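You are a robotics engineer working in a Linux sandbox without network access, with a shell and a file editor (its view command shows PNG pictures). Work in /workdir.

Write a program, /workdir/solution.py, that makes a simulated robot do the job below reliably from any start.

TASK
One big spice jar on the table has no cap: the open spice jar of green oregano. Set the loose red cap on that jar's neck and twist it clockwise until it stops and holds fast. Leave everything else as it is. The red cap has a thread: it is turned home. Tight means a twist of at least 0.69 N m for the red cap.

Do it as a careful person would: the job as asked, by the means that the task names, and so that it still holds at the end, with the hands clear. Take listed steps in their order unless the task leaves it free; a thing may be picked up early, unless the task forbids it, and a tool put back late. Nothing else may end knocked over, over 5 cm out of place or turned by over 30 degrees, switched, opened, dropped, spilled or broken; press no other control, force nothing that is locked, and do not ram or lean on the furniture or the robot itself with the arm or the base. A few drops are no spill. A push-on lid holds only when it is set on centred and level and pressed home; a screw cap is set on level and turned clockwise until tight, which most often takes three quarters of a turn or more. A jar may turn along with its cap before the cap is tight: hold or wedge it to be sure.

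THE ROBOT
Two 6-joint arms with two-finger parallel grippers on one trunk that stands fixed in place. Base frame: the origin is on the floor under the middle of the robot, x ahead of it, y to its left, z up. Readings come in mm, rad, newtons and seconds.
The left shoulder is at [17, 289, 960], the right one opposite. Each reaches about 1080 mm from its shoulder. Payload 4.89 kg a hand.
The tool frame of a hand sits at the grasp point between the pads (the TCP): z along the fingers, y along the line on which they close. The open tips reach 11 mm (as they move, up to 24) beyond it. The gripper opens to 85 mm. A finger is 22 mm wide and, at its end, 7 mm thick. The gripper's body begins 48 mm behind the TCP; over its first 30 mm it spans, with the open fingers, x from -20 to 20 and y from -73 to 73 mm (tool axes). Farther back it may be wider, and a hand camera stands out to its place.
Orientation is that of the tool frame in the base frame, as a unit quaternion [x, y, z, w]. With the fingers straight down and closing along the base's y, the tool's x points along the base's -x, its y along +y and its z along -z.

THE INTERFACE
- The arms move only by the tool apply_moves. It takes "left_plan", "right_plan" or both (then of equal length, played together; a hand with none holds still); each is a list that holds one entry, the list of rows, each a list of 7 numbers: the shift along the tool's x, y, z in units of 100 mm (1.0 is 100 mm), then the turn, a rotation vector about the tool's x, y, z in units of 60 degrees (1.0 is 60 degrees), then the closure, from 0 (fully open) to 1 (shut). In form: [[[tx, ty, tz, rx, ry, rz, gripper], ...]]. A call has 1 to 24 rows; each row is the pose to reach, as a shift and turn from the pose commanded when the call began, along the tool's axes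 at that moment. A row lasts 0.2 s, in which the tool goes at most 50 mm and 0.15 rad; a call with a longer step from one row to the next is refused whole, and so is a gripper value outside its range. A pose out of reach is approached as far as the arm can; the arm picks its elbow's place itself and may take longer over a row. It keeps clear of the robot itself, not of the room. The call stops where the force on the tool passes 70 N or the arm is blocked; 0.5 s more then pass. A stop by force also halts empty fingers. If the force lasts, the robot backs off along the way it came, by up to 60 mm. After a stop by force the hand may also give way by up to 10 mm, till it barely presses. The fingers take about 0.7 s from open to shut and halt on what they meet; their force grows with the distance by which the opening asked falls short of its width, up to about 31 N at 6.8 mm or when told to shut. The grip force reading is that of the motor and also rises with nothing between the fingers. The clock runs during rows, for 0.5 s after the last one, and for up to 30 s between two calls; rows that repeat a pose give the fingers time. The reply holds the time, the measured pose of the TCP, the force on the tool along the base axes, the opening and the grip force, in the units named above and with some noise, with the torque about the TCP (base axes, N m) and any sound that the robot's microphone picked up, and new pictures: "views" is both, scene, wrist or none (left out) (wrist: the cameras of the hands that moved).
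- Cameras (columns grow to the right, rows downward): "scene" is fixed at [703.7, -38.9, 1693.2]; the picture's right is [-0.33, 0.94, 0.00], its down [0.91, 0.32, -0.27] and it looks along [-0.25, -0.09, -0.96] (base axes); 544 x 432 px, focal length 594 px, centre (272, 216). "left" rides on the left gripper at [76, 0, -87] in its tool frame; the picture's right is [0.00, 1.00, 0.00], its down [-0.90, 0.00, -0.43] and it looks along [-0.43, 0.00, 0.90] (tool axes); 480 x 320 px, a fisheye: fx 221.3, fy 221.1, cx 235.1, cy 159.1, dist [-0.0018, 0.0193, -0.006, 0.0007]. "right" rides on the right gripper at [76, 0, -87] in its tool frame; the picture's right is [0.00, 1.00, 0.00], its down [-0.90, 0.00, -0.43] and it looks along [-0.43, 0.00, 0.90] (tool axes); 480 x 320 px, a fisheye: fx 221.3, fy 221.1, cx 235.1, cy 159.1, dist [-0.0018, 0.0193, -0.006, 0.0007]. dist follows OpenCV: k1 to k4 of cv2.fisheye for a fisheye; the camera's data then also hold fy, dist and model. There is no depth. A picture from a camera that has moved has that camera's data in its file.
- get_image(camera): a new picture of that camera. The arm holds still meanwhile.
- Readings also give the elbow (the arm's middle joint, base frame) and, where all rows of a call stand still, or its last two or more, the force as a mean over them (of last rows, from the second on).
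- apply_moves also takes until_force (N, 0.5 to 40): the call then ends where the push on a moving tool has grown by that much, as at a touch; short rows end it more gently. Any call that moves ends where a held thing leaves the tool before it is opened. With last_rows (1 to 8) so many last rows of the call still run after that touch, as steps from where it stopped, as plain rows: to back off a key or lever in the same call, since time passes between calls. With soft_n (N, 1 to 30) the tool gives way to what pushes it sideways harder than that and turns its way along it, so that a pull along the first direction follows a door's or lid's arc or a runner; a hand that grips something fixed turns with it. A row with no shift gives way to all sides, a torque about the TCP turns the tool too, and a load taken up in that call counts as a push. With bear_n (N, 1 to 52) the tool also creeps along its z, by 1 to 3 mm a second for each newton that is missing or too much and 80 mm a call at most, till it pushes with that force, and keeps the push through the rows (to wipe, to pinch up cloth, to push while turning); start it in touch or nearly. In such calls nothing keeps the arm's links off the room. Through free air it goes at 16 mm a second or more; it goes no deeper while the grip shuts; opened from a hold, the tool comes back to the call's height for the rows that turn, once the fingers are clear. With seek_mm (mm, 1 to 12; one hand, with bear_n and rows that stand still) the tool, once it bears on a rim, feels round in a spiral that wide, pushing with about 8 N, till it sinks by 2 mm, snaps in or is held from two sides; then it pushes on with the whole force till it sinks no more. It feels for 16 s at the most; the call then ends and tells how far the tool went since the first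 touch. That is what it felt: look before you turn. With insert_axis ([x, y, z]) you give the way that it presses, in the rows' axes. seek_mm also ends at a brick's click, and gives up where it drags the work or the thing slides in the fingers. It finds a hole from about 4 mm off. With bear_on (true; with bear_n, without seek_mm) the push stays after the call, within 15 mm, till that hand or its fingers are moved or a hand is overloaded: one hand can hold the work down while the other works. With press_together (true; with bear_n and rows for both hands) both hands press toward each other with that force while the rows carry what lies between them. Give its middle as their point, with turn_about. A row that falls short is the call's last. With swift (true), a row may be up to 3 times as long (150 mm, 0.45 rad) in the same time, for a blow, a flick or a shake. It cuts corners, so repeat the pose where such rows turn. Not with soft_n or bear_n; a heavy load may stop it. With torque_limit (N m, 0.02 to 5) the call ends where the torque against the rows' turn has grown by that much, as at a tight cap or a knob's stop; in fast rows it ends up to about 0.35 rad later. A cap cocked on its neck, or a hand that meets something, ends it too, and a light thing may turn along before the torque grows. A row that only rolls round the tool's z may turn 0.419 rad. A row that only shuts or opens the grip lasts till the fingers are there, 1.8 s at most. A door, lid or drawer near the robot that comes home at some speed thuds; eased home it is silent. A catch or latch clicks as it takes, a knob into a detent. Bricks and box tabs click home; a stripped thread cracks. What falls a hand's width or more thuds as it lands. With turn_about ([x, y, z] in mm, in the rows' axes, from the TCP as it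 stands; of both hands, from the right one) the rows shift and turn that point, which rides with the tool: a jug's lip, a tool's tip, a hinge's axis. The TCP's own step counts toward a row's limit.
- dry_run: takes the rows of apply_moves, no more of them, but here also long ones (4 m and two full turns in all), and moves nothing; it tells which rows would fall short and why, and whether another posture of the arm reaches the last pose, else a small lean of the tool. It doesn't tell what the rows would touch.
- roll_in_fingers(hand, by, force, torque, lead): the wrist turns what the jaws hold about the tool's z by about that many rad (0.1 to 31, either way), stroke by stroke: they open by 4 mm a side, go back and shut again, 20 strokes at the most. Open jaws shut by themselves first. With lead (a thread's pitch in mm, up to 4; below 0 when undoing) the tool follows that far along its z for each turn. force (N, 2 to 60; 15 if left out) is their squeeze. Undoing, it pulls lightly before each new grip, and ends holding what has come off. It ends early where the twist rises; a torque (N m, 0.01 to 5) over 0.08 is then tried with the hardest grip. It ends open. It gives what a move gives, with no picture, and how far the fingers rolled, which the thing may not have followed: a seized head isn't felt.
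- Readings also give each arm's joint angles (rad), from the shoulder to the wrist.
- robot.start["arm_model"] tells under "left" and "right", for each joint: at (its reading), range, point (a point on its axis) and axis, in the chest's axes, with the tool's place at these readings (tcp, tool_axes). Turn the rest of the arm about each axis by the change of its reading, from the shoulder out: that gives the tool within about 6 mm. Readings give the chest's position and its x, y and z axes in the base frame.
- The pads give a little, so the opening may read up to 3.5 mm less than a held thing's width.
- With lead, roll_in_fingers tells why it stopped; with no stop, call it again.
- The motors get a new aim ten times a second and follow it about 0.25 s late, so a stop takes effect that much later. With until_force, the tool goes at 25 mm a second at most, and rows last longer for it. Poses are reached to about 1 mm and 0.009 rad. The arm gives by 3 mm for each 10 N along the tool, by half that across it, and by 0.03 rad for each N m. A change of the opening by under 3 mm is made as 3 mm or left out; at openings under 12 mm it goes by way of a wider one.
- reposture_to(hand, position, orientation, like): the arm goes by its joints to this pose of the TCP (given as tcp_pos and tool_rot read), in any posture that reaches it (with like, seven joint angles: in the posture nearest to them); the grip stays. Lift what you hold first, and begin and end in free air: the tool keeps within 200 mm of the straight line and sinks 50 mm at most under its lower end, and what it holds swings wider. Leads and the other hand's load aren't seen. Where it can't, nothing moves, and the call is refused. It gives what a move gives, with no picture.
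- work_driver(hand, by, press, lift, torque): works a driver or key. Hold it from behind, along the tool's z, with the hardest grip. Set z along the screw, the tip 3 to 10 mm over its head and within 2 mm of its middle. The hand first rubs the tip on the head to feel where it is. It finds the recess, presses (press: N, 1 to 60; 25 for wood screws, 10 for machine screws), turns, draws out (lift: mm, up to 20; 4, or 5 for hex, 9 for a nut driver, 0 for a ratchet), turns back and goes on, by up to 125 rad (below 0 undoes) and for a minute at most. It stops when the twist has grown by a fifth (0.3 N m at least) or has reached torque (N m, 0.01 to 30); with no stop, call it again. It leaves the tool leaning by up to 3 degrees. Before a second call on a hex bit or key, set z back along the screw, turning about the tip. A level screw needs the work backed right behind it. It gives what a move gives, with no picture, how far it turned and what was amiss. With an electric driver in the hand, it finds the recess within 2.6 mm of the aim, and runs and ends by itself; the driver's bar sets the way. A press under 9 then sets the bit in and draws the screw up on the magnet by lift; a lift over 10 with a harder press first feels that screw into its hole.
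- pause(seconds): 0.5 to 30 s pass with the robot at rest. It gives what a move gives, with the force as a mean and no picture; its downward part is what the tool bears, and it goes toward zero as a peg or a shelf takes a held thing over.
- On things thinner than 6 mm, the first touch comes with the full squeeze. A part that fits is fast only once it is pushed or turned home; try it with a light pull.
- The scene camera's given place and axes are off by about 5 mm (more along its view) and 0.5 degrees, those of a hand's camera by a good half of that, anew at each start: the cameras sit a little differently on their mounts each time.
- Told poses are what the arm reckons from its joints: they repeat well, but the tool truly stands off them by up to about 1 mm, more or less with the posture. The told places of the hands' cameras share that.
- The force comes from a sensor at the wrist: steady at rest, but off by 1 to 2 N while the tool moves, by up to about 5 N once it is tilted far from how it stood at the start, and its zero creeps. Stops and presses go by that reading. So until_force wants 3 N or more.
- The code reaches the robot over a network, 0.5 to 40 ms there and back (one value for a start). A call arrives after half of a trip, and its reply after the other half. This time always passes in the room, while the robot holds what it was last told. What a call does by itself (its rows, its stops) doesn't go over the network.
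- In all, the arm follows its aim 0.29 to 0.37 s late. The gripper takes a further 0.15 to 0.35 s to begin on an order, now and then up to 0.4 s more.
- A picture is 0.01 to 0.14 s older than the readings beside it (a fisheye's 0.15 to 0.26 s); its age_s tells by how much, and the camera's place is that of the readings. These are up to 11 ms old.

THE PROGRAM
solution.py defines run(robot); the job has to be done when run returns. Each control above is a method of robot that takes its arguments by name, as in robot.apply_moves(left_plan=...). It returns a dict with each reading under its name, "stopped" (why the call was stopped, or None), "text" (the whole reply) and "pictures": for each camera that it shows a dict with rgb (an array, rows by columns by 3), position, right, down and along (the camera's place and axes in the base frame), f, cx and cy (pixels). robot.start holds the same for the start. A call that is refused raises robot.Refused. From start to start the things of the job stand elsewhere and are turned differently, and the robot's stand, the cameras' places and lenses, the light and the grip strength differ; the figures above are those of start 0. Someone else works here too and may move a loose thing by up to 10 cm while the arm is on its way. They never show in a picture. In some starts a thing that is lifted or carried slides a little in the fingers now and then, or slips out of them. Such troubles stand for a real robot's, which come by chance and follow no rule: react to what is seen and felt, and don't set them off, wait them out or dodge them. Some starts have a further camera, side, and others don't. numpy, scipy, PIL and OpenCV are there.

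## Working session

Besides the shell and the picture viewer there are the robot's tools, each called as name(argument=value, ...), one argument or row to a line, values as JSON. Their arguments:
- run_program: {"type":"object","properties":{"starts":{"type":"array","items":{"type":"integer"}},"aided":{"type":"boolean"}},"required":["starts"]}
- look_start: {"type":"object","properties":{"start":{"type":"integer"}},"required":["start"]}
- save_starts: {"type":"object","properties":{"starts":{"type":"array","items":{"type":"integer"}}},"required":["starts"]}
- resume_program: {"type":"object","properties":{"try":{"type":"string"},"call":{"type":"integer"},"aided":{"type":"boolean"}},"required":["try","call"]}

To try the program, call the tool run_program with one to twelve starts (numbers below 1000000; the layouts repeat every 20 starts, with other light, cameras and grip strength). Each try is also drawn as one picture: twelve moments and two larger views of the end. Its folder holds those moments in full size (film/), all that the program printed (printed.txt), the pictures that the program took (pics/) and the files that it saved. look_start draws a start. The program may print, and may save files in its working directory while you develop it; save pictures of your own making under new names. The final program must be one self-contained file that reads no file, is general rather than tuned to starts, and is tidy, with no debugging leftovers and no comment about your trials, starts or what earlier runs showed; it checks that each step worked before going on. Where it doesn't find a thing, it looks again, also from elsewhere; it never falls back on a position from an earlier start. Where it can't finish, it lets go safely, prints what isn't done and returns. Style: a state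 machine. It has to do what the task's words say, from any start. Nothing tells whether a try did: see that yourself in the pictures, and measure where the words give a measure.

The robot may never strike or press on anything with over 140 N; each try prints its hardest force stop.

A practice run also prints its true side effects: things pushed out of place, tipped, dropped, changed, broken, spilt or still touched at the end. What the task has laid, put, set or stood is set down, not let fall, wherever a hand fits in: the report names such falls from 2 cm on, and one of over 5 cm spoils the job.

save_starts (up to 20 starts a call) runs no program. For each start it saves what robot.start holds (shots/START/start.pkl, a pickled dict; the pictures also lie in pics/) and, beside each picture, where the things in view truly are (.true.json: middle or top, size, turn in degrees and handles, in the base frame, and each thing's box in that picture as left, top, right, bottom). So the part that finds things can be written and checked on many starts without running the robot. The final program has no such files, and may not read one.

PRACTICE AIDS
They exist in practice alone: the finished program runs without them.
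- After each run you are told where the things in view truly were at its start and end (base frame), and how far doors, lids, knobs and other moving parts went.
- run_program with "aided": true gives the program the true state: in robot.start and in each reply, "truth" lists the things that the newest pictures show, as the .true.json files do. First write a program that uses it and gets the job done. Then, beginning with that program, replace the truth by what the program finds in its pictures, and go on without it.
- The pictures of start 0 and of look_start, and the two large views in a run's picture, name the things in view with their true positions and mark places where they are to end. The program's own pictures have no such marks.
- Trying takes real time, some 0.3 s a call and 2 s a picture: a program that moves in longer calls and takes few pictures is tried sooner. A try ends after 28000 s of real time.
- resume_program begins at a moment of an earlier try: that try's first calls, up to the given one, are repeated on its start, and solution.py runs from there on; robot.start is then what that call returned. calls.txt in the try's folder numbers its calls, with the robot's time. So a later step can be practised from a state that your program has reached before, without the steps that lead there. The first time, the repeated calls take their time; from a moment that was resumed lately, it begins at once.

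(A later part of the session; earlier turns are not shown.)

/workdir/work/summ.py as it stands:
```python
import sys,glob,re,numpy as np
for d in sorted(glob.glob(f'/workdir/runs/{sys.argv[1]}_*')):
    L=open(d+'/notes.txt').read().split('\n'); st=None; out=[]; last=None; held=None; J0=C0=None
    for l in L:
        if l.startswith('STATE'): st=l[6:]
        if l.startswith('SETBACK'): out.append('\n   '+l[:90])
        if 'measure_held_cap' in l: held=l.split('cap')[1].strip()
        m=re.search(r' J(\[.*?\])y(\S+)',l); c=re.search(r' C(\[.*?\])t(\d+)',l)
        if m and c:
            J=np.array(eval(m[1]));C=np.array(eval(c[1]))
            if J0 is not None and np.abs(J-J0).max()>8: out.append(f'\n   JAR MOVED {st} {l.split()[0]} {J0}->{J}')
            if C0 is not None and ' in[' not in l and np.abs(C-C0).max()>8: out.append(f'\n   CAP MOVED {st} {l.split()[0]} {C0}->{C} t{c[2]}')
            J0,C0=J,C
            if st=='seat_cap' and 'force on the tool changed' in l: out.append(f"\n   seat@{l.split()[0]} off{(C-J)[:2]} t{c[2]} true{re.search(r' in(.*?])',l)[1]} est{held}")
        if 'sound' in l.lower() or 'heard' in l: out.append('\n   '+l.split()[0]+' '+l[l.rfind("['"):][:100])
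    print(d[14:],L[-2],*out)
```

run_program(
  starts=[120,121,122,123,124,125,126,127,128,129],
  aided=true,
)

```text
start 120: the program ran to its end; ended at 201 s after 108 calls; force stops 0; side effects: none; picture: runs/015_start120/film.png
truly, at the start (base frame, mm): big spice jar middle [634.0, -109.0, 842.0], turned -5.0 degrees; red cap middle [692.0, -235.0, 935.0], turned -172.0 degrees; red cap middle [700.0, -315.0, 935.0], turned -164.0 degrees; lid middle [785.0, -365.0, 988.0], turned -130.0 degrees; big spice jar middle [692.0, -235.0, 842.0], turned -172.0 degrees; big spice jar middle [700.0, -315.0, 842.0], turned -164.0 degrees; red cap middle [650.0, 50.0, 769.0], turned 180.0 degrees; slotted wooden block middle [818.0, 180.0, 852.0], turned 179.0 degrees; small pot lid middle [765.0, -25.0, 893.0], turned 180.0 degrees; flatbread press lid middle [667.0, -530.0, 886.0], turned to 0.0 degrees (shut 0.0, open 60.0); vinegar bottle middle [785.0, -365.0, 876.0], turned -130.0 degrees; steel pot middle [765.0, -25.0, 817.0], turned 180.0 degrees; round flatbread press middle [679.0, -553.0, 891.0], turned -152.0 degrees
truly, at the end (base frame, mm): big spice jar middle [634.0, -109.0, 842.0], turned -6.0 degrees; red cap middle [634.0, -109.0, 935.0], turned 31.0 degrees; red cap middle [700.0, -315.0, 935.0], turned -164.0 degrees; small pot lid middle [765.0, -25.0, 893.0], turned 180.0 degrees; red cap middle [692.0, -235.0, 935.0], turned -172.0 degrees; slotted wooden block middle [818.0, 180.0, 852.0], turned 179.0 degrees; flatbread press lid middle [667.0, -530.0, 886.0], turned to 0.0 degrees (shut 0.0, open 60.0); steel pot middle [765.0, -25.0, 817.0], turned 180.0 degrees; lid middle [785.0, -365.0, 988.0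], turned -130.0 degrees; big spice jar middle [700.0, -315.0, 842.0], turned -164.0 degrees; big spice jar middle [692.0, -235.0, 842.0], turned -172.0 degrees; round flatbread press middle [679.0, -553.0, 891.0], turned -152.0 degrees; vinegar bottle middle [785.0, -365.0, 876.0], turned -130.0 degrees
truly, parts that move: flatbread press lid turns from 0 (shut) to 60 (open) degrees: 0 at the start, 0 to 0 on the way, 0 at the end
hook drop [642.1  67.6 840.7]
setback pick_cap the cap is not in the fingers
Done: the cap is on the jar, turned by 262 degrees and tightened with 1.02 N m.

start 121: the program ran to its end; ended at 146 s after 135 calls; force stops 0; side effects: table spice/cap tipped; table spice/cap on the floor; picture: runs/015_start121/film.png
truly, at the start (base frame, mm): big spice jar middle [638.0, -44.0, 842.0], turned 88.0 degrees; red cap middle [692.0, -185.0, 935.0], turned -172.0 degrees; red cap middle [700.0, -265.0, 935.0], turned -164.0 degrees; lid middle [785.0, -315.0, 988.0], turned -130.0 degrees; big spice jar middle [692.0, -185.0, 842.0], turned -172.0 degrees; big spice jar middle [700.0, -265.0, 842.0], turned -164.0 degrees; flatbread press lid middle [667.0, -480.0, 886.0], turned to 0.0 degrees (shut 0.0, open 60.0); vinegar bottle middle [785.0, -315.0, 876.0], turned -130.0 degrees; red cap middle [650.0, 100.0, 769.0], turned 180.0 degrees; small pot lid middle [765.0, 25.0, 893.0], turned 180.0 degrees
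truly, at the end (base frame, mm): big spice jar middle [638.0, -44.0, 842.0], turned 88.0 degrees; small pot lid middle [765.0, 25.0, 893.0], turned 180.0 degrees; red cap middle [700.0, -265.0, 935.0], turned -164.0 degrees; slotted wooden block middle [818.0, 230.0, 852.0], turned 179.0 degrees; red cap middle [692.0, -185.0, 935.0], turned -172.0 degrees; flatbread press lid middle [667.0, -480.0, 886.0], turned to 0.0 degrees (shut 0.0, open 60.0); steel pot middle [765.0, 25.0, 817.0], turned 180.0 degrees; lid middle [785.0, -315.0, 988.0], turned -130.0 degrees; big spice jar middle [700.0, -265.0, 842.0], turned -164.0 degrees; round flatbread press middle [679.0, -503.0, 891.0], turned -152.0 degrees; big spice jar middle [692.0, -185.0, 842.0], turned -172.0 degrees; casserole lid middle [1015.0, 185.0, 919.0], turned 180.0 degrees; tall mug middle [923.0, -22.0, 823.0], turned 10.0 degrees; clear food tub middle [797.0, -122.0, 820.0], turned 180.0 degrees; vinegar bottle middle [785.0, -315.0, 876.0], turned -130.0 degrees
truly, parts that move: flatbread press lid turns from 0 (shut) to 60 (open) degrees: 0 at the start, 0 to 0 on the way, 0 at the end
hook drop [627.2 155.3 996.3]
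setback pick_cap the cap is not in the fingers
setback survey the loose cap and the open jar were not both found
setback survey the loose cap and the open jar were not both found
setback survey the loose cap and the open jar were not both found
setback survey the loose cap and the open jar were not both found
setback survey the loose cap and the open jar were not both found
setback survey the loose cap and the open jar were not both found
setback survey the loose cap and the open jar were not both found
setback survey the loose cap and the open jar were not both found
Not done: the cap is not known to be tight on the jar, because the loose cap and the open jar were not both found.

start 122: the program ran to its end; ended at 340 s after 204 calls; force stops 0; side effects: table spice/cap tipped; picture: runs/015_start122/film.png
truly, at the start (base frame, mm): big spice jar middle [682.0, -8.0, 842.0], turned 68.0 degrees; red cap middle [742.0, -135.0, 935.0], turned -172.0 degrees; red cap middle [750.0, -215.0, 935.0], turned -164.0 degrees; lid middle [835.0, -265.0, 988.0], turned -130.0 degrees; big spice jar middle [742.0, -135.0, 842.0], turned -172.0 degrees; big spice jar middle [750.0, -215.0, 842.0], turned -164.0 degrees; flatbread press lid middle [717.0, -430.0, 886.0], turned to 0.0 degrees (shut 0.0, open 60.0); red cap middle [700.0, 150.0, 769.0], turned -180.0 degrees; vinegar bottle middle [835.0, -265.0, 876.0], turned -130.0 degrees; round flatbread press middle [730.0, -453.0, 891.0], turned -152.0 degrees; small pot lid middle [815.0, 75.0, 893.0], turned -180.0 degrees; slotted wooden block middle [868.0, 280.0, 852.0], turned 179.0 degrees
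truly, at the end (base frame, mm): big spice jar middle [682.0, -8.0, 842.0], turned 68.0 degrees; small pot lid middle [814.0, 75.0, 893.0], turned -180.0 degrees; steel pot middle [815.0, 75.0, 817.0], turned -180.0 degrees; red cap middle [705.0, 53.0, 769.0], turned 158.0 degrees; red cap middle [742.0, -135.0, 935.0], turned -172.0 degrees; slotted wooden block middle [868.0, 280.0, 852.0], turned 179.0 degrees; clear food tub middle [847.0, -72.0, 820.0], turned -180.0 degrees; big spice jar middle [742.0, -135.0, 842.0], turned -172.0 degrees; tall mug middle [973.0, 28.0, 823.0], turned 10.0 degrees; red cap middle [750.0, -215.0, 935.0], turned -164.0 degrees; big spice jar middle [750.0, -215.0, 842.0], turned -164.0 degrees; casserole lid middle [1065.0, 235.0, 919.0], turned 180.0 degrees; flatbread press lid middle [717.0, -430.0, 886.0], turned to 0.0 degrees (shut 0.0, open 60.0); lid middle [835.0, -265.0, 988.0], turned -130.0 degrees; glass casserole middle [1065.0, 235.0, 828.0], turned 180.0 degrees; clear bag middle [935.0, -175.0, 808.0]
truly, parts that move: flatbread press lid turns from 0 (shut) to 60 (open) degrees: 0 at the start, 0 to 0 on the way, 0 at the end
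hook drop [689.4  66.5 999.6]
setback seat_cap the cap is not in the fingers
setback pick_cap the fingers did not reach the table beside the cap
setback pick_cap the fingers did not reach the table beside the cap
setback pick_cap the fingers did not reach the table beside the cap
setback pick_cap the fingers did not reach the table beside the cap
setback pick_cap the fingers did not reach the table beside the cap
setback pick_cap the fingers did not reach the table beside the cap
setback pick_cap the fingers did not reach the table beside the cap
setback pick_cap the fingers did not reach the table beside the cap
Not done: the cap is not known to be tight on the jar, because the fingers did not reach the table beside the cap.

start 123: the program ran to its end; ended at 162 s after 83 calls; force stops 0; side effects: none; picture: runs/015_start123/film.png
truly, at the start (base frame, mm): big spice jar middle [628.0, -72.0, 842.0], turned -80.0 degrees; red cap middle [692.0, -185.0, 935.0], turned -172.0 degrees; red cap middle [700.0, -265.0, 935.0], turned -164.0 degrees; lid middle [785.0, -315.0, 988.0], turned -130.0 degrees; big spice jar middle [692.0, -185.0, 842.0], turned -172.0 degrees; big spice jar middle [700.0, -265.0, 842.0], turned -164.0 degrees; vinegar bottle middle [785.0, -315.0, 876.0], turned -130.0 degrees; clear food tub middle [797.0, -122.0, 820.0], turned 180.0 degrees; flatbread press lid middle [667.0, -480.0, 886.0], turned to 0.0 degrees (shut 0.0, open 60.0); small pot lid middle [765.0, 25.0, 893.0], turned 180.0 degrees; round flatbread press middle [679.0, -503.0, 891.0], turned -152.0 degrees; clear bag middle [885.0, -225.0, 808.0]; napkin ring middle [859.0, -225.0, 777.0], turned -180.0 degrees; steel pot middle [765.0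, 25.0, 817.0], turned 180.0 degrees; white cap middle [865.0, -515.0, 1029.0], turned -160.0 degrees; red cap middle [650.0, 100.0, 769.0], turned 180.0 degrees
truly, at the end (base frame, mm): big spice jar middle [628.0, -71.0, 842.0], turned -79.0 degrees; red cap middle [628.0, -71.0, 935.0], turned 37.0 degrees; red cap middle [700.0, -265.0, 935.0], turned -164.0 degrees; red cap middle [692.0, -185.0, 935.0], turned -172.0 degrees; flatbread press lid middle [667.0, -480.0, 886.0], turned to 0.0 degrees (shut 0.0, open 60.0); small pot lid middle [765.0, 25.0, 893.0], turned 180.0 degrees; lid middle [785.0, -315.0, 988.0], turned -130.0 degrees; big spice jar middle [700.0, -265.0, 842.0], turned -164.0 degrees; round flatbread press middle [679.0, -503.0, 891.0], turned -152.0 degrees; big spice jar middle [692.0, -185.0, 842.0], turned -172.0 degrees; steel pot middle [765.0, 25.0, 817.0], turned 180.0 degrees; slotted wooden block middle [818.0, 230.0, 852.0], turned 179.0 degrees; vinegar bottle middle [785.0, -315.0, 876.0], turned -130.0 degrees
truly, parts that move: flatbread press lid turns from 0 (shut) to 60 (open) degrees: 0 at the start, 0 to 0 on the way, 0 at the end
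hook drop [625.3 -73.7 963.4]
Done: the cap is on the jar, turned by 263 degrees and tightened with 1.03 N m.

start 124: the program ran to its end; ended at 186 s after 99 calls; force stops 0; side effects: none; picture: runs/015_start124/film.png
truly, at the start (base frame, mm): big spice jar middle [683.0, 1.0, 842.0], turned 176.0 degrees; red cap middle [742.0, -185.0, 935.0], turned -172.0 degrees; red cap middle [750.0, -265.0, 935.0], turned -164.0 degrees; lid middle [835.0, -315.0, 988.0], turned -130.0 degrees; big spice jar middle [742.0, -185.0, 842.0], turned -172.0 degrees; big spice jar middle [750.0, -265.0, 842.0], turned -164.0 degrees; flatbread press lid middle [717.0, -480.0, 886.0], turned to 0.0 degrees (shut 0.0, open 60.0); vinegar bottle middle [835.0, -315.0, 876.0], turned -130.0 degrees
truly, at the end (base frame, mm): big spice jar middle [681.0, 1.0, 842.0], turned 175.0 degrees; red cap middle [681.0, 1.0, 935.0], turned 47.0 degrees; red cap middle [750.0, -265.0, 935.0], turned -164.0 degrees; small pot lid middle [815.0, 25.0, 893.0], turned 180.0 degrees; flatbread press lid middle [717.0, -480.0, 886.0], turned to 0.0 degrees (shut 0.0, open 60.0); red cap middle [742.0, -185.0, 935.0], turned -172.0 degrees; lid middle [835.0, -315.0, 988.0], turned -130.0 degrees; round flatbread press middle [729.0, -503.0, 891.0], turned -152.0 degrees; big spice jar middle [750.0, -265.0, 842.0], turned -164.0 degrees; steel pot middle [815.0, 25.0, 817.0], turned 180.0 degrees; big spice jar middle [742.0, -185.0, 842.0], turned -172.0 degrees
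truly, parts that move: flatbread press lid turns from 0 (shut) to 60 (open) degrees: 0 at the start, 0 to 0 on the way, 0 at the end
hook cap off
setback pick_cap the cap is not where it was seen
Done: the cap is on the jar, turned by 263 degrees and tightened with 1.03 N m.

start 125: the program ran to its end; ended at 163 s after 83 calls; force stops 0; side effects: none; picture: runs/015_start125/film.png
truly, at the start (base frame, mm): big spice jar middle [633.0, 31.0, 842.0], turned -17.0 degrees; red cap middle [692.0, -135.0, 935.0], turned -172.0 degrees; red cap middle [700.0, -215.0, 935.0], turned -164.0 degrees; lid middle [785.0, -265.0, 988.0], turned -130.0 degrees; big spice jar middle [692.0, -135.0, 842.0], turned -172.0 degrees; big spice jar middle [700.0, -215.0, 842.0], turned -164.0 degrees; small pot lid middle [765.0, 75.0, 893.0], turned -180.0 degrees; slotted wooden block middle [818.0, 280.0, 852.0], turned 179.0 degrees; flatbread press lid middle [667.0, -430.0, 886.0], turned to 0.0 degrees (shut 0.0, open 60.0); vinegar bottle middle [785.0, -265.0, 876.0], turned -130.0 degrees; red cap middle [650.0, 150.0, 769.0], turned -180.0 degrees; clear food tub middle [797.0, -72.0, 820.0], turned -180.0 degrees; round flatbread press middle [680.0, -453.0, 891.0], turned -152.0 degrees; steel pot middle [765.0, 75.0, 817.0], turned -180.0 degrees
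truly, at the end (base frame, mm): big spice jar middle [633.0, 31.0, 842.0], turned -17.0 degrees; red cap middle [633.0, 31.0, 935.0], turned 45.0 degrees; small pot lid middle [765.0, 75.0, 893.0], turned -180.0 degrees; flatbread press lid middle [667.0, -430.0, 886.0], turned to 0.0 degrees (shut 0.0, open 60.0); red cap middle [700.0, -215.0, 935.0], turned -164.0 degrees; red cap middle [692.0, -135.0, 935.0], turned -172.0 degrees; round flatbread press middle [680.0, -453.0, 891.0], turned -152.0 degrees; lid middle [785.0, -265.0, 988.0], turned -130.0 degrees; steel pot middle [765.0, 75.0, 817.0], turned -180.0 degrees; big spice jar middle [700.0, -215.0, 842.0], turned -164.0 degrees; big spice jar middle [692.0, -135.0, 842.0], turned -172.0 degrees; slotted wooden block middle [818.0, 280.0, 852.0], turned 179.0 degrees; vinegar bottle middle [785.0, -265.0, 876.0], turned -130.0 degrees; clear food tub middle [797.0, -72.0, 820.0], turned -180.0 degrees
truly, parts that move: flatbread press lid turns from 0 (shut) to 60 (open) degrees: 0 at the start, 0 to 0 on the way, 0 at the end
hook jar off
Done: the cap is on the jar, turned by 263 degrees and tightened with 1.04 N m.

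start 126: the program ran to its end; ended at 207 s after 106 calls; force stops 0; side effects: none; picture: runs/015_start126/film.png
truly, at the start (base frame, mm): big spice jar middle [632.0, -20.0, 842.0], turned -18.0 degrees; red cap middle [700.0, -215.0, 935.0], turned -164.0 degrees; red cap middle [692.0, -135.0, 935.0], turned -172.0 degrees; lid middle [785.0, -265.0, 988.0], turned -130.0 degrees; big spice jar middle [700.0, -215.0, 842.0], turned -164.0 degrees; big spice jar middle [692.0, -135.0, 842.0], turned -172.0 degrees; flatbread press lid middle [667.0, -430.0, 886.0], turned to 0.0 degrees (shut 0.0, open 60.0); vinegar bottle middle [785.0, -265.0, 876.0], turned -130.0 degrees; round flatbread press middle [680.0, -453.0, 891.0], turned -152.0 degrees; small pot lid middle [765.0, 75.0, 893.0], turned -180.0 degrees; red cap middle [650.0, 150.0, 769.0], turned -180.0 degrees; clear food tub middle [797.0, -72.0, 820.0], turned -180.0 degrees; slotted wooden block middle [818.0, 280.0, 852.0], turned 179.0 degrees; steel pot middle [765.0, 75.0, 817.0], turned -180.0 degrees; white cap middle [865.0, -465.0, 1029.0], turned -160.0 degrees; napkin ring middle [859.0, -175.0, 777.0], turned -180.0 degrees
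truly, at the end (base frame, mm): big spice jar middle [632.0, -21.0, 842.0], turned -19.0 degrees; red cap middle [632.0, -21.0, 935.0], turned 34.0 degrees; small pot lid middle [765.0, 75.0, 893.0], turned -180.0 degrees; flatbread press lid middle [667.0, -430.0, 886.0], turned to 0.0 degrees (shut 0.0, open 60.0); red cap middle [692.0, -135.0, 935.0], turned -172.0 degrees; red cap middle [700.0, -215.0, 935.0], turned -164.0 degrees; round flatbread press middle [680.0, -453.0, 891.0], turned -152.0 degrees; steel pot middle [765.0, 75.0, 817.0], turned -180.0 degrees; lid middle [785.0, -265.0, 988.0], turned -130.0 degrees; big spice jar middle [692.0, -135.0, 842.0], turned -172.0 degrees; big spice jar middle [700.0, -215.0, 842.0], turned -164.0 degrees; slotted wooden block middle [818.0, 280.0, 852.0], turned 179.0 degrees; clear food tub middle [797.0, -72.0, 820.0], turned -180.0 degrees; vinegar bottle middle [785.0, -265.0, 876.0], turned -130.0 degrees
truly, parts that move: flatbread press lid turns from 0 (shut) to 60 (open) degrees: 0 at the start, 0 to 0 on the way, 0 at the end
hook drop [641.9 167.2 840.6]
setback pick_cap the cap is not in the fingers
Done: the cap is on the jar, turned by 262 degrees and tightened with 1.01 N m.

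start 127: the program ran to its end; ended at 209 s after 107 calls; force stops 0; side effects: none; picture: runs/015_start127/film.png
truly, at the start (base frame, mm): big spice jar middle [678.0, -34.0, 842.0], turned 108.0 degrees; red cap middle [742.0, -185.0, 935.0], turned -172.0 degrees; red cap middle [750.0, -265.0, 935.0], turned -164.0 degrees; lid middle [835.0, -315.0, 988.0], turned -130.0 degrees; big spice jar middle [742.0, -185.0, 842.0], turned -172.0 degrees; big spice jar middle [750.0, -265.0, 842.0], turned -164.0 degrees; vinegar bottle middle [835.0, -315.0, 876.0], turned -130.0 degrees; flatbread press lid middle [717.0, -480.0, 886.0], turned to 0.0 degrees (shut 0.0, open 60.0); small pot lid middle [815.0, 25.0, 893.0], turned 180.0 degrees; clear food tub middle [847.0, -122.0, 820.0], turned 180.0 degrees; round flatbread press middle [729.0, -503.0, 891.0], turned -152.0 degrees; steel pot middle [815.0, 25.0, 817.0], turned 180.0 degrees; clear bag middle [935.0, -225.0, 808.0]; napkin ring middle [909.0, -225.0, 777.0], turned -180.0 degrees; white cap middle [915.0, -515.0, 1029.0], turned -160.0 degrees; red cap middle [700.0, 100.0, 769.0], turned 180.0 degrees
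truly, at the end (base frame, mm): big spice jar middle [678.0, -34.0, 842.0], turned 107.0 degrees; red cap middle [678.0, -34.0, 935.0], turned 19.0 degrees; red cap middle [750.0, -265.0, 935.0], turned -164.0 degrees; flatbread press lid middle [717.0, -480.0, 886.0], turned to 0.0 degrees (shut 0.0, open 60.0); small pot lid middle [815.0, 25.0, 893.0], turned 180.0 degrees; red cap middle [742.0, -185.0, 935.0], turned -172.0 degrees; lid middle [835.0, -315.0, 988.0], turned -130.0 degrees; round flatbread press middle [729.0, -503.0, 891.0], turned -152.0 degrees; big spice jar middle [750.0, -265.0, 842.0], turned -164.0 degrees; big spice jar middle [742.0, -185.0, 842.0], turned -172.0 degrees; steel pot middle [815.0, 25.0, 817.0], turned 180.0 degrees
truly, parts that move: flatbread press lid turns from 0 (shut) to 60 (open) degrees: 0 at the start, 0 to 0 on the way, 0 at the end
hook drop [679.1 155.8 995.4]
setback pick_cap the cap is not in the fingers
Done: the cap is on the jar, turned by 262 degrees and tightened with 1.02 N m.

start 128: the program ran to its end; ended at 177 s after 150 calls; force stops 0; side effects: table spice/cap tipped; table spice/cap on the floor; picture: runs/015_start128/film.png
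truly, at the start (base frame, mm): big spice jar middle [635.0, -60.0, 842.0], turned -171.0 degrees; red cap middle [692.0, -185.0, 935.0], turned -172.0 degrees; red cap middle [700.0, -265.0, 935.0], turned -164.0 degrees; red cap middle [650.0, 100.0, 769.0], turned -180.0 degrees; lid middle [785.0, -315.0, 988.0], turned -130.0 degrees; small pot lid middle [765.0, 25.0, 893.0], turned -180.0 degrees; slotted wooden block middle [818.0, 230.0, 852.0], turned 179.0 degrees; big spice jar middle [692.0, -185.0, 842.0], turned -172.0 degrees; big spice jar middle [700.0, -265.0, 842.0], turned -164.0 degrees; steel pot middle [765.0, 25.0, 817.0], turned -180.0 degrees; vinegar bottle middle [785.0, -315.0, 876.0], turned -130.0 degrees; flatbread press lid middle [667.0, -480.0, 886.0], turned to 0.0 degrees (shut 0.0, open 60.0); clear food tub middle [797.0, -122.0, 820.0], turned -180.0 degrees
truly, at the end (base frame, mm): big spice jar middle [635.0, -59.0, 842.0], turned -170.0 degrees; small pot lid middle [765.0, 25.0, 893.0], turned -180.0 degrees; slotted wooden block middle [818.0, 230.0, 852.0], turned 179.0 degrees; steel pot middle [765.0, 25.0, 817.0], turned -180.0 degrees; red cap middle [692.0, -185.0, 935.0], turned -172.0 degrees; red cap middle [700.0, -265.0, 935.0], turned -164.0 degrees; flatbread press lid middle [667.0, -480.0, 886.0], turned to 0.0 degrees (shut 0.0, open 60.0); tall mug middle [923.0, -22.0, 823.0], turned 10.0 degrees; clear food tub middle [797.0, -122.0, 820.0], turned -180.0 degrees; casserole lid middle [1015.0, 185.0, 919.0], turned 180.0 degrees; big spice jar middle [692.0, -185.0, 842.0], turned -172.0 degrees; lid middle [785.0, -315.0, 988.0], turned -130.0 degrees; big spice jar middle [700.0, -265.0,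 842.0], turned -164.0 degrees; round flatbread press middle [680.0, -503.0, 891.0], turned -152.0 degrees; glass casserole middle [1015.0, 185.0, 828.0], turned 180.0 degrees; ribbed baking dish middle [1010.0, 205.0, 799.0], turned -178.0 degrees
truly, parts that move: flatbread press lid turns from 0 (shut) to 60 (open) degrees: 0 at the start, 0 to 0 on the way, 0 at the end
hook drop [ 647.3   14.8 1000. ]
setback seat_cap the cap is not in the fingers
setback survey the loose cap and the open jar were not both found
setback survey the loose cap and the open jar were not both found
setback survey the loose cap and the open jar were not both found
setback survey the loose cap and the open jar were not both found
setback survey the loose cap and the open jar were not both found
setback survey the loose cap and the open jar were not both found
setback survey the loose cap and the open jar were not both found
setback survey the loose cap and the open jar were not both found
Not done: the cap is not known to be tight on the jar, because the loose cap and the open jar were not both found.

start 129: the program ran to its end; ended at 202 s after 111 calls; force stops 0; side effects: none; picture: runs/015_start129/film.png
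truly, at the start (base frame, mm): big spice jar middle [627.0, -65.0, 842.0], turned 179.0 degrees; red cap middle [700.0, -265.0, 935.0], turned -164.0 degrees; red cap middle [692.0, -185.0, 935.0], turned -172.0 degrees; lid middle [785.0, -315.0, 988.0], turned -130.0 degrees; big spice jar middle [700.0, -265.0, 842.0], turned -164.0 degrees; flatbread press lid middle [667.0, -480.0, 886.0], turned to 0.0 degrees (shut 0.0, open 60.0); big spice jar middle [692.0, -185.0, 842.0], turned -172.0 degrees; vinegar bottle middle [785.0, -315.0, 876.0], turned -130.0 degrees; round flatbread press middle [679.0, -503.0, 891.0], turned -152.0 degrees; white cap middle [865.0, -515.0, 1029.0], turned -160.0 degrees; clear food tub middle [797.0, -122.0, 820.0], turned 180.0 degrees; clear bag middle [885.0, -225.0, 808.0]; napkin ring middle [859.0, -225.0, 777.0], turned -180.0 degrees; small pot lid middle [765.0, 25.0, 893.0], turned 180.0 degrees; gallon jug middle [869.0, -528.0, 891.0], turned -160.0 degrees; red cap middle [650.0, 100.0, 769.0], turned 180.0 degrees
truly, at the end (base frame, mm): big spice jar middle [622.0, -67.0, 842.0], turned 178.0 degrees; red cap middle [622.0, -67.0, 935.0], turned 38.0 degrees; red cap middle [700.0, -265.0, 935.0], turned -164.0 degrees; small pot lid middle [765.0, 25.0, 893.0], turned 180.0 degrees; red cap middle [692.0, -185.0, 935.0], turned -172.0 degrees; flatbread press lid middle [667.0, -480.0, 886.0], turned to 0.0 degrees (shut 0.0, open 60.0); lid middle [785.0, -315.0, 988.0], turned -130.0 degrees; big spice jar middle [700.0, -265.0, 842.0], turned -164.0 degrees; round flatbread press middle [679.0, -503.0, 891.0], turned -152.0 degrees; big spice jar middle [692.0, -185.0, 842.0], turned -172.0 degrees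; steel pot middle [765.0, 25.0, 817.0], turned 180.0 degrees; slotted wooden block middle [818.0, 230.0, 852.0], turned 179.0 degrees; vinegar bottle middle [785.0, -315.0, 876.0], turned -130.0 degrees
truly, parts that move: flatbread press lid turns from 0 (shut) to 60 (open) degrees: 0 at the start, 0 to 0 on the way, 0 at the end
hook drop [625.6 -66.3 964.9]
setback seat_cap the left hand did not get where it should
Done: the cap is on the jar, turned by 263 degrees and tightened with 1.04 N m.
```

```bash
cd /workdir/work; python summ.py 015 2>&1 | cut -c1-220 | head -30; cp main.py ../solution.py; python -m pyflakes ../solution.py 2>&1 | head; python - <<'E'
import random
random.seed(5)
for k in range(3):
    l=list(range(20)); 
    print([random.randrange(10,49999)*20+i for i in l])
E
```

```text
015_start120 shift [-1.   0.5 -1.2] failed seats 0 
   CAP MOVED pick_cap 27 [644  64 827]->[642  64 769] t0 
   SETBACK pick_cap the cap is not in the fingers 
   seat@72 off[0 0] t0 true[-0.2  0.3 13.4] est[-0.1  1.  12.2] 14.1 share 0.82
015_start121 shift [ 1.5 -0.5  1.3] failed seats 0 
   29 ['heard: thud, thud, thud'] 
   SETBACK pick_cap the cap is not in the fingers 
   SETBACK survey the loose cap and the open jar were not both found 
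   SETBACK survey the loose cap and the open jar were not both found 
   SETBACK survey the loose cap and the open jar were not both found 
   SETBACK survey the loose cap and the open jar were not both found 
   SETBACK survey the loose cap and the open jar were not both found 
   SETBACK survey the loose cap and the open jar were not both found 
   SETBACK survey the loose cap and the open jar were not both found 
   SETBACK survey the loose cap and the open jar were not both found
015_start122 shift [-0.6  0.7  0.5] failed seats 0 
   CAP MOVED seat_cap 38 [689  66 987]->[705  53 769] t180 
   38 ['heard: thud'] 
   SETBACK seat_cap the cap is not in the fingers 
   SETBACK pick_cap the fingers did not reach the table beside the cap 
   SETBACK pick_cap the fingers did not reach the table beside the cap 
   SETBACK pick_cap the fingers did not reach the table beside the cap 
   SETBACK pick_cap the fingers did not reach the table beside the cap 
   SETBACK pick_cap the fingers did not reach the table beside the cap 
   SETBACK pick_cap the fingers did not reach the table beside the cap 
   SETBACK pick_cap the fingers did not reach the table beside the cap 
   SETBACK pick_cap the fingers did not reach the table beside the cap
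015_start123 shift [-0.8  0.5 -3.8] failed seats 0 
   seat@46 off[-1  0] t1 true[ 2.7 -0.  26.3] est[ 0.8  0.1 26.2] 10.5 share 0.95
015_start124 shift [ 1.3  4.1 -2.7] failed seats 0 
python3.13: No module named pyflakes
[816640, 335001, 972462, 470123, 905184, 969985, 854826, 694927, 38208, 610509, 326630, 850831, 68172, 205793, 148594, 487515, 615016, 323397, 499278, 712919]
[133840, 752461, 327002, 17383, 958564, 284265, 535166, 366527, 238848, 510649, 209390, 998871, 94492, 182093, 810134, 809515, 583256, 166277, 173538, 2539]
[7160, 274721, 282622, 217583, 218404, 379385, 411306, 260887, 706968, 888649, 820350, 268611, 238312, 905433, 258254, 502495, 391836, 28477, 473618, 544039]
```

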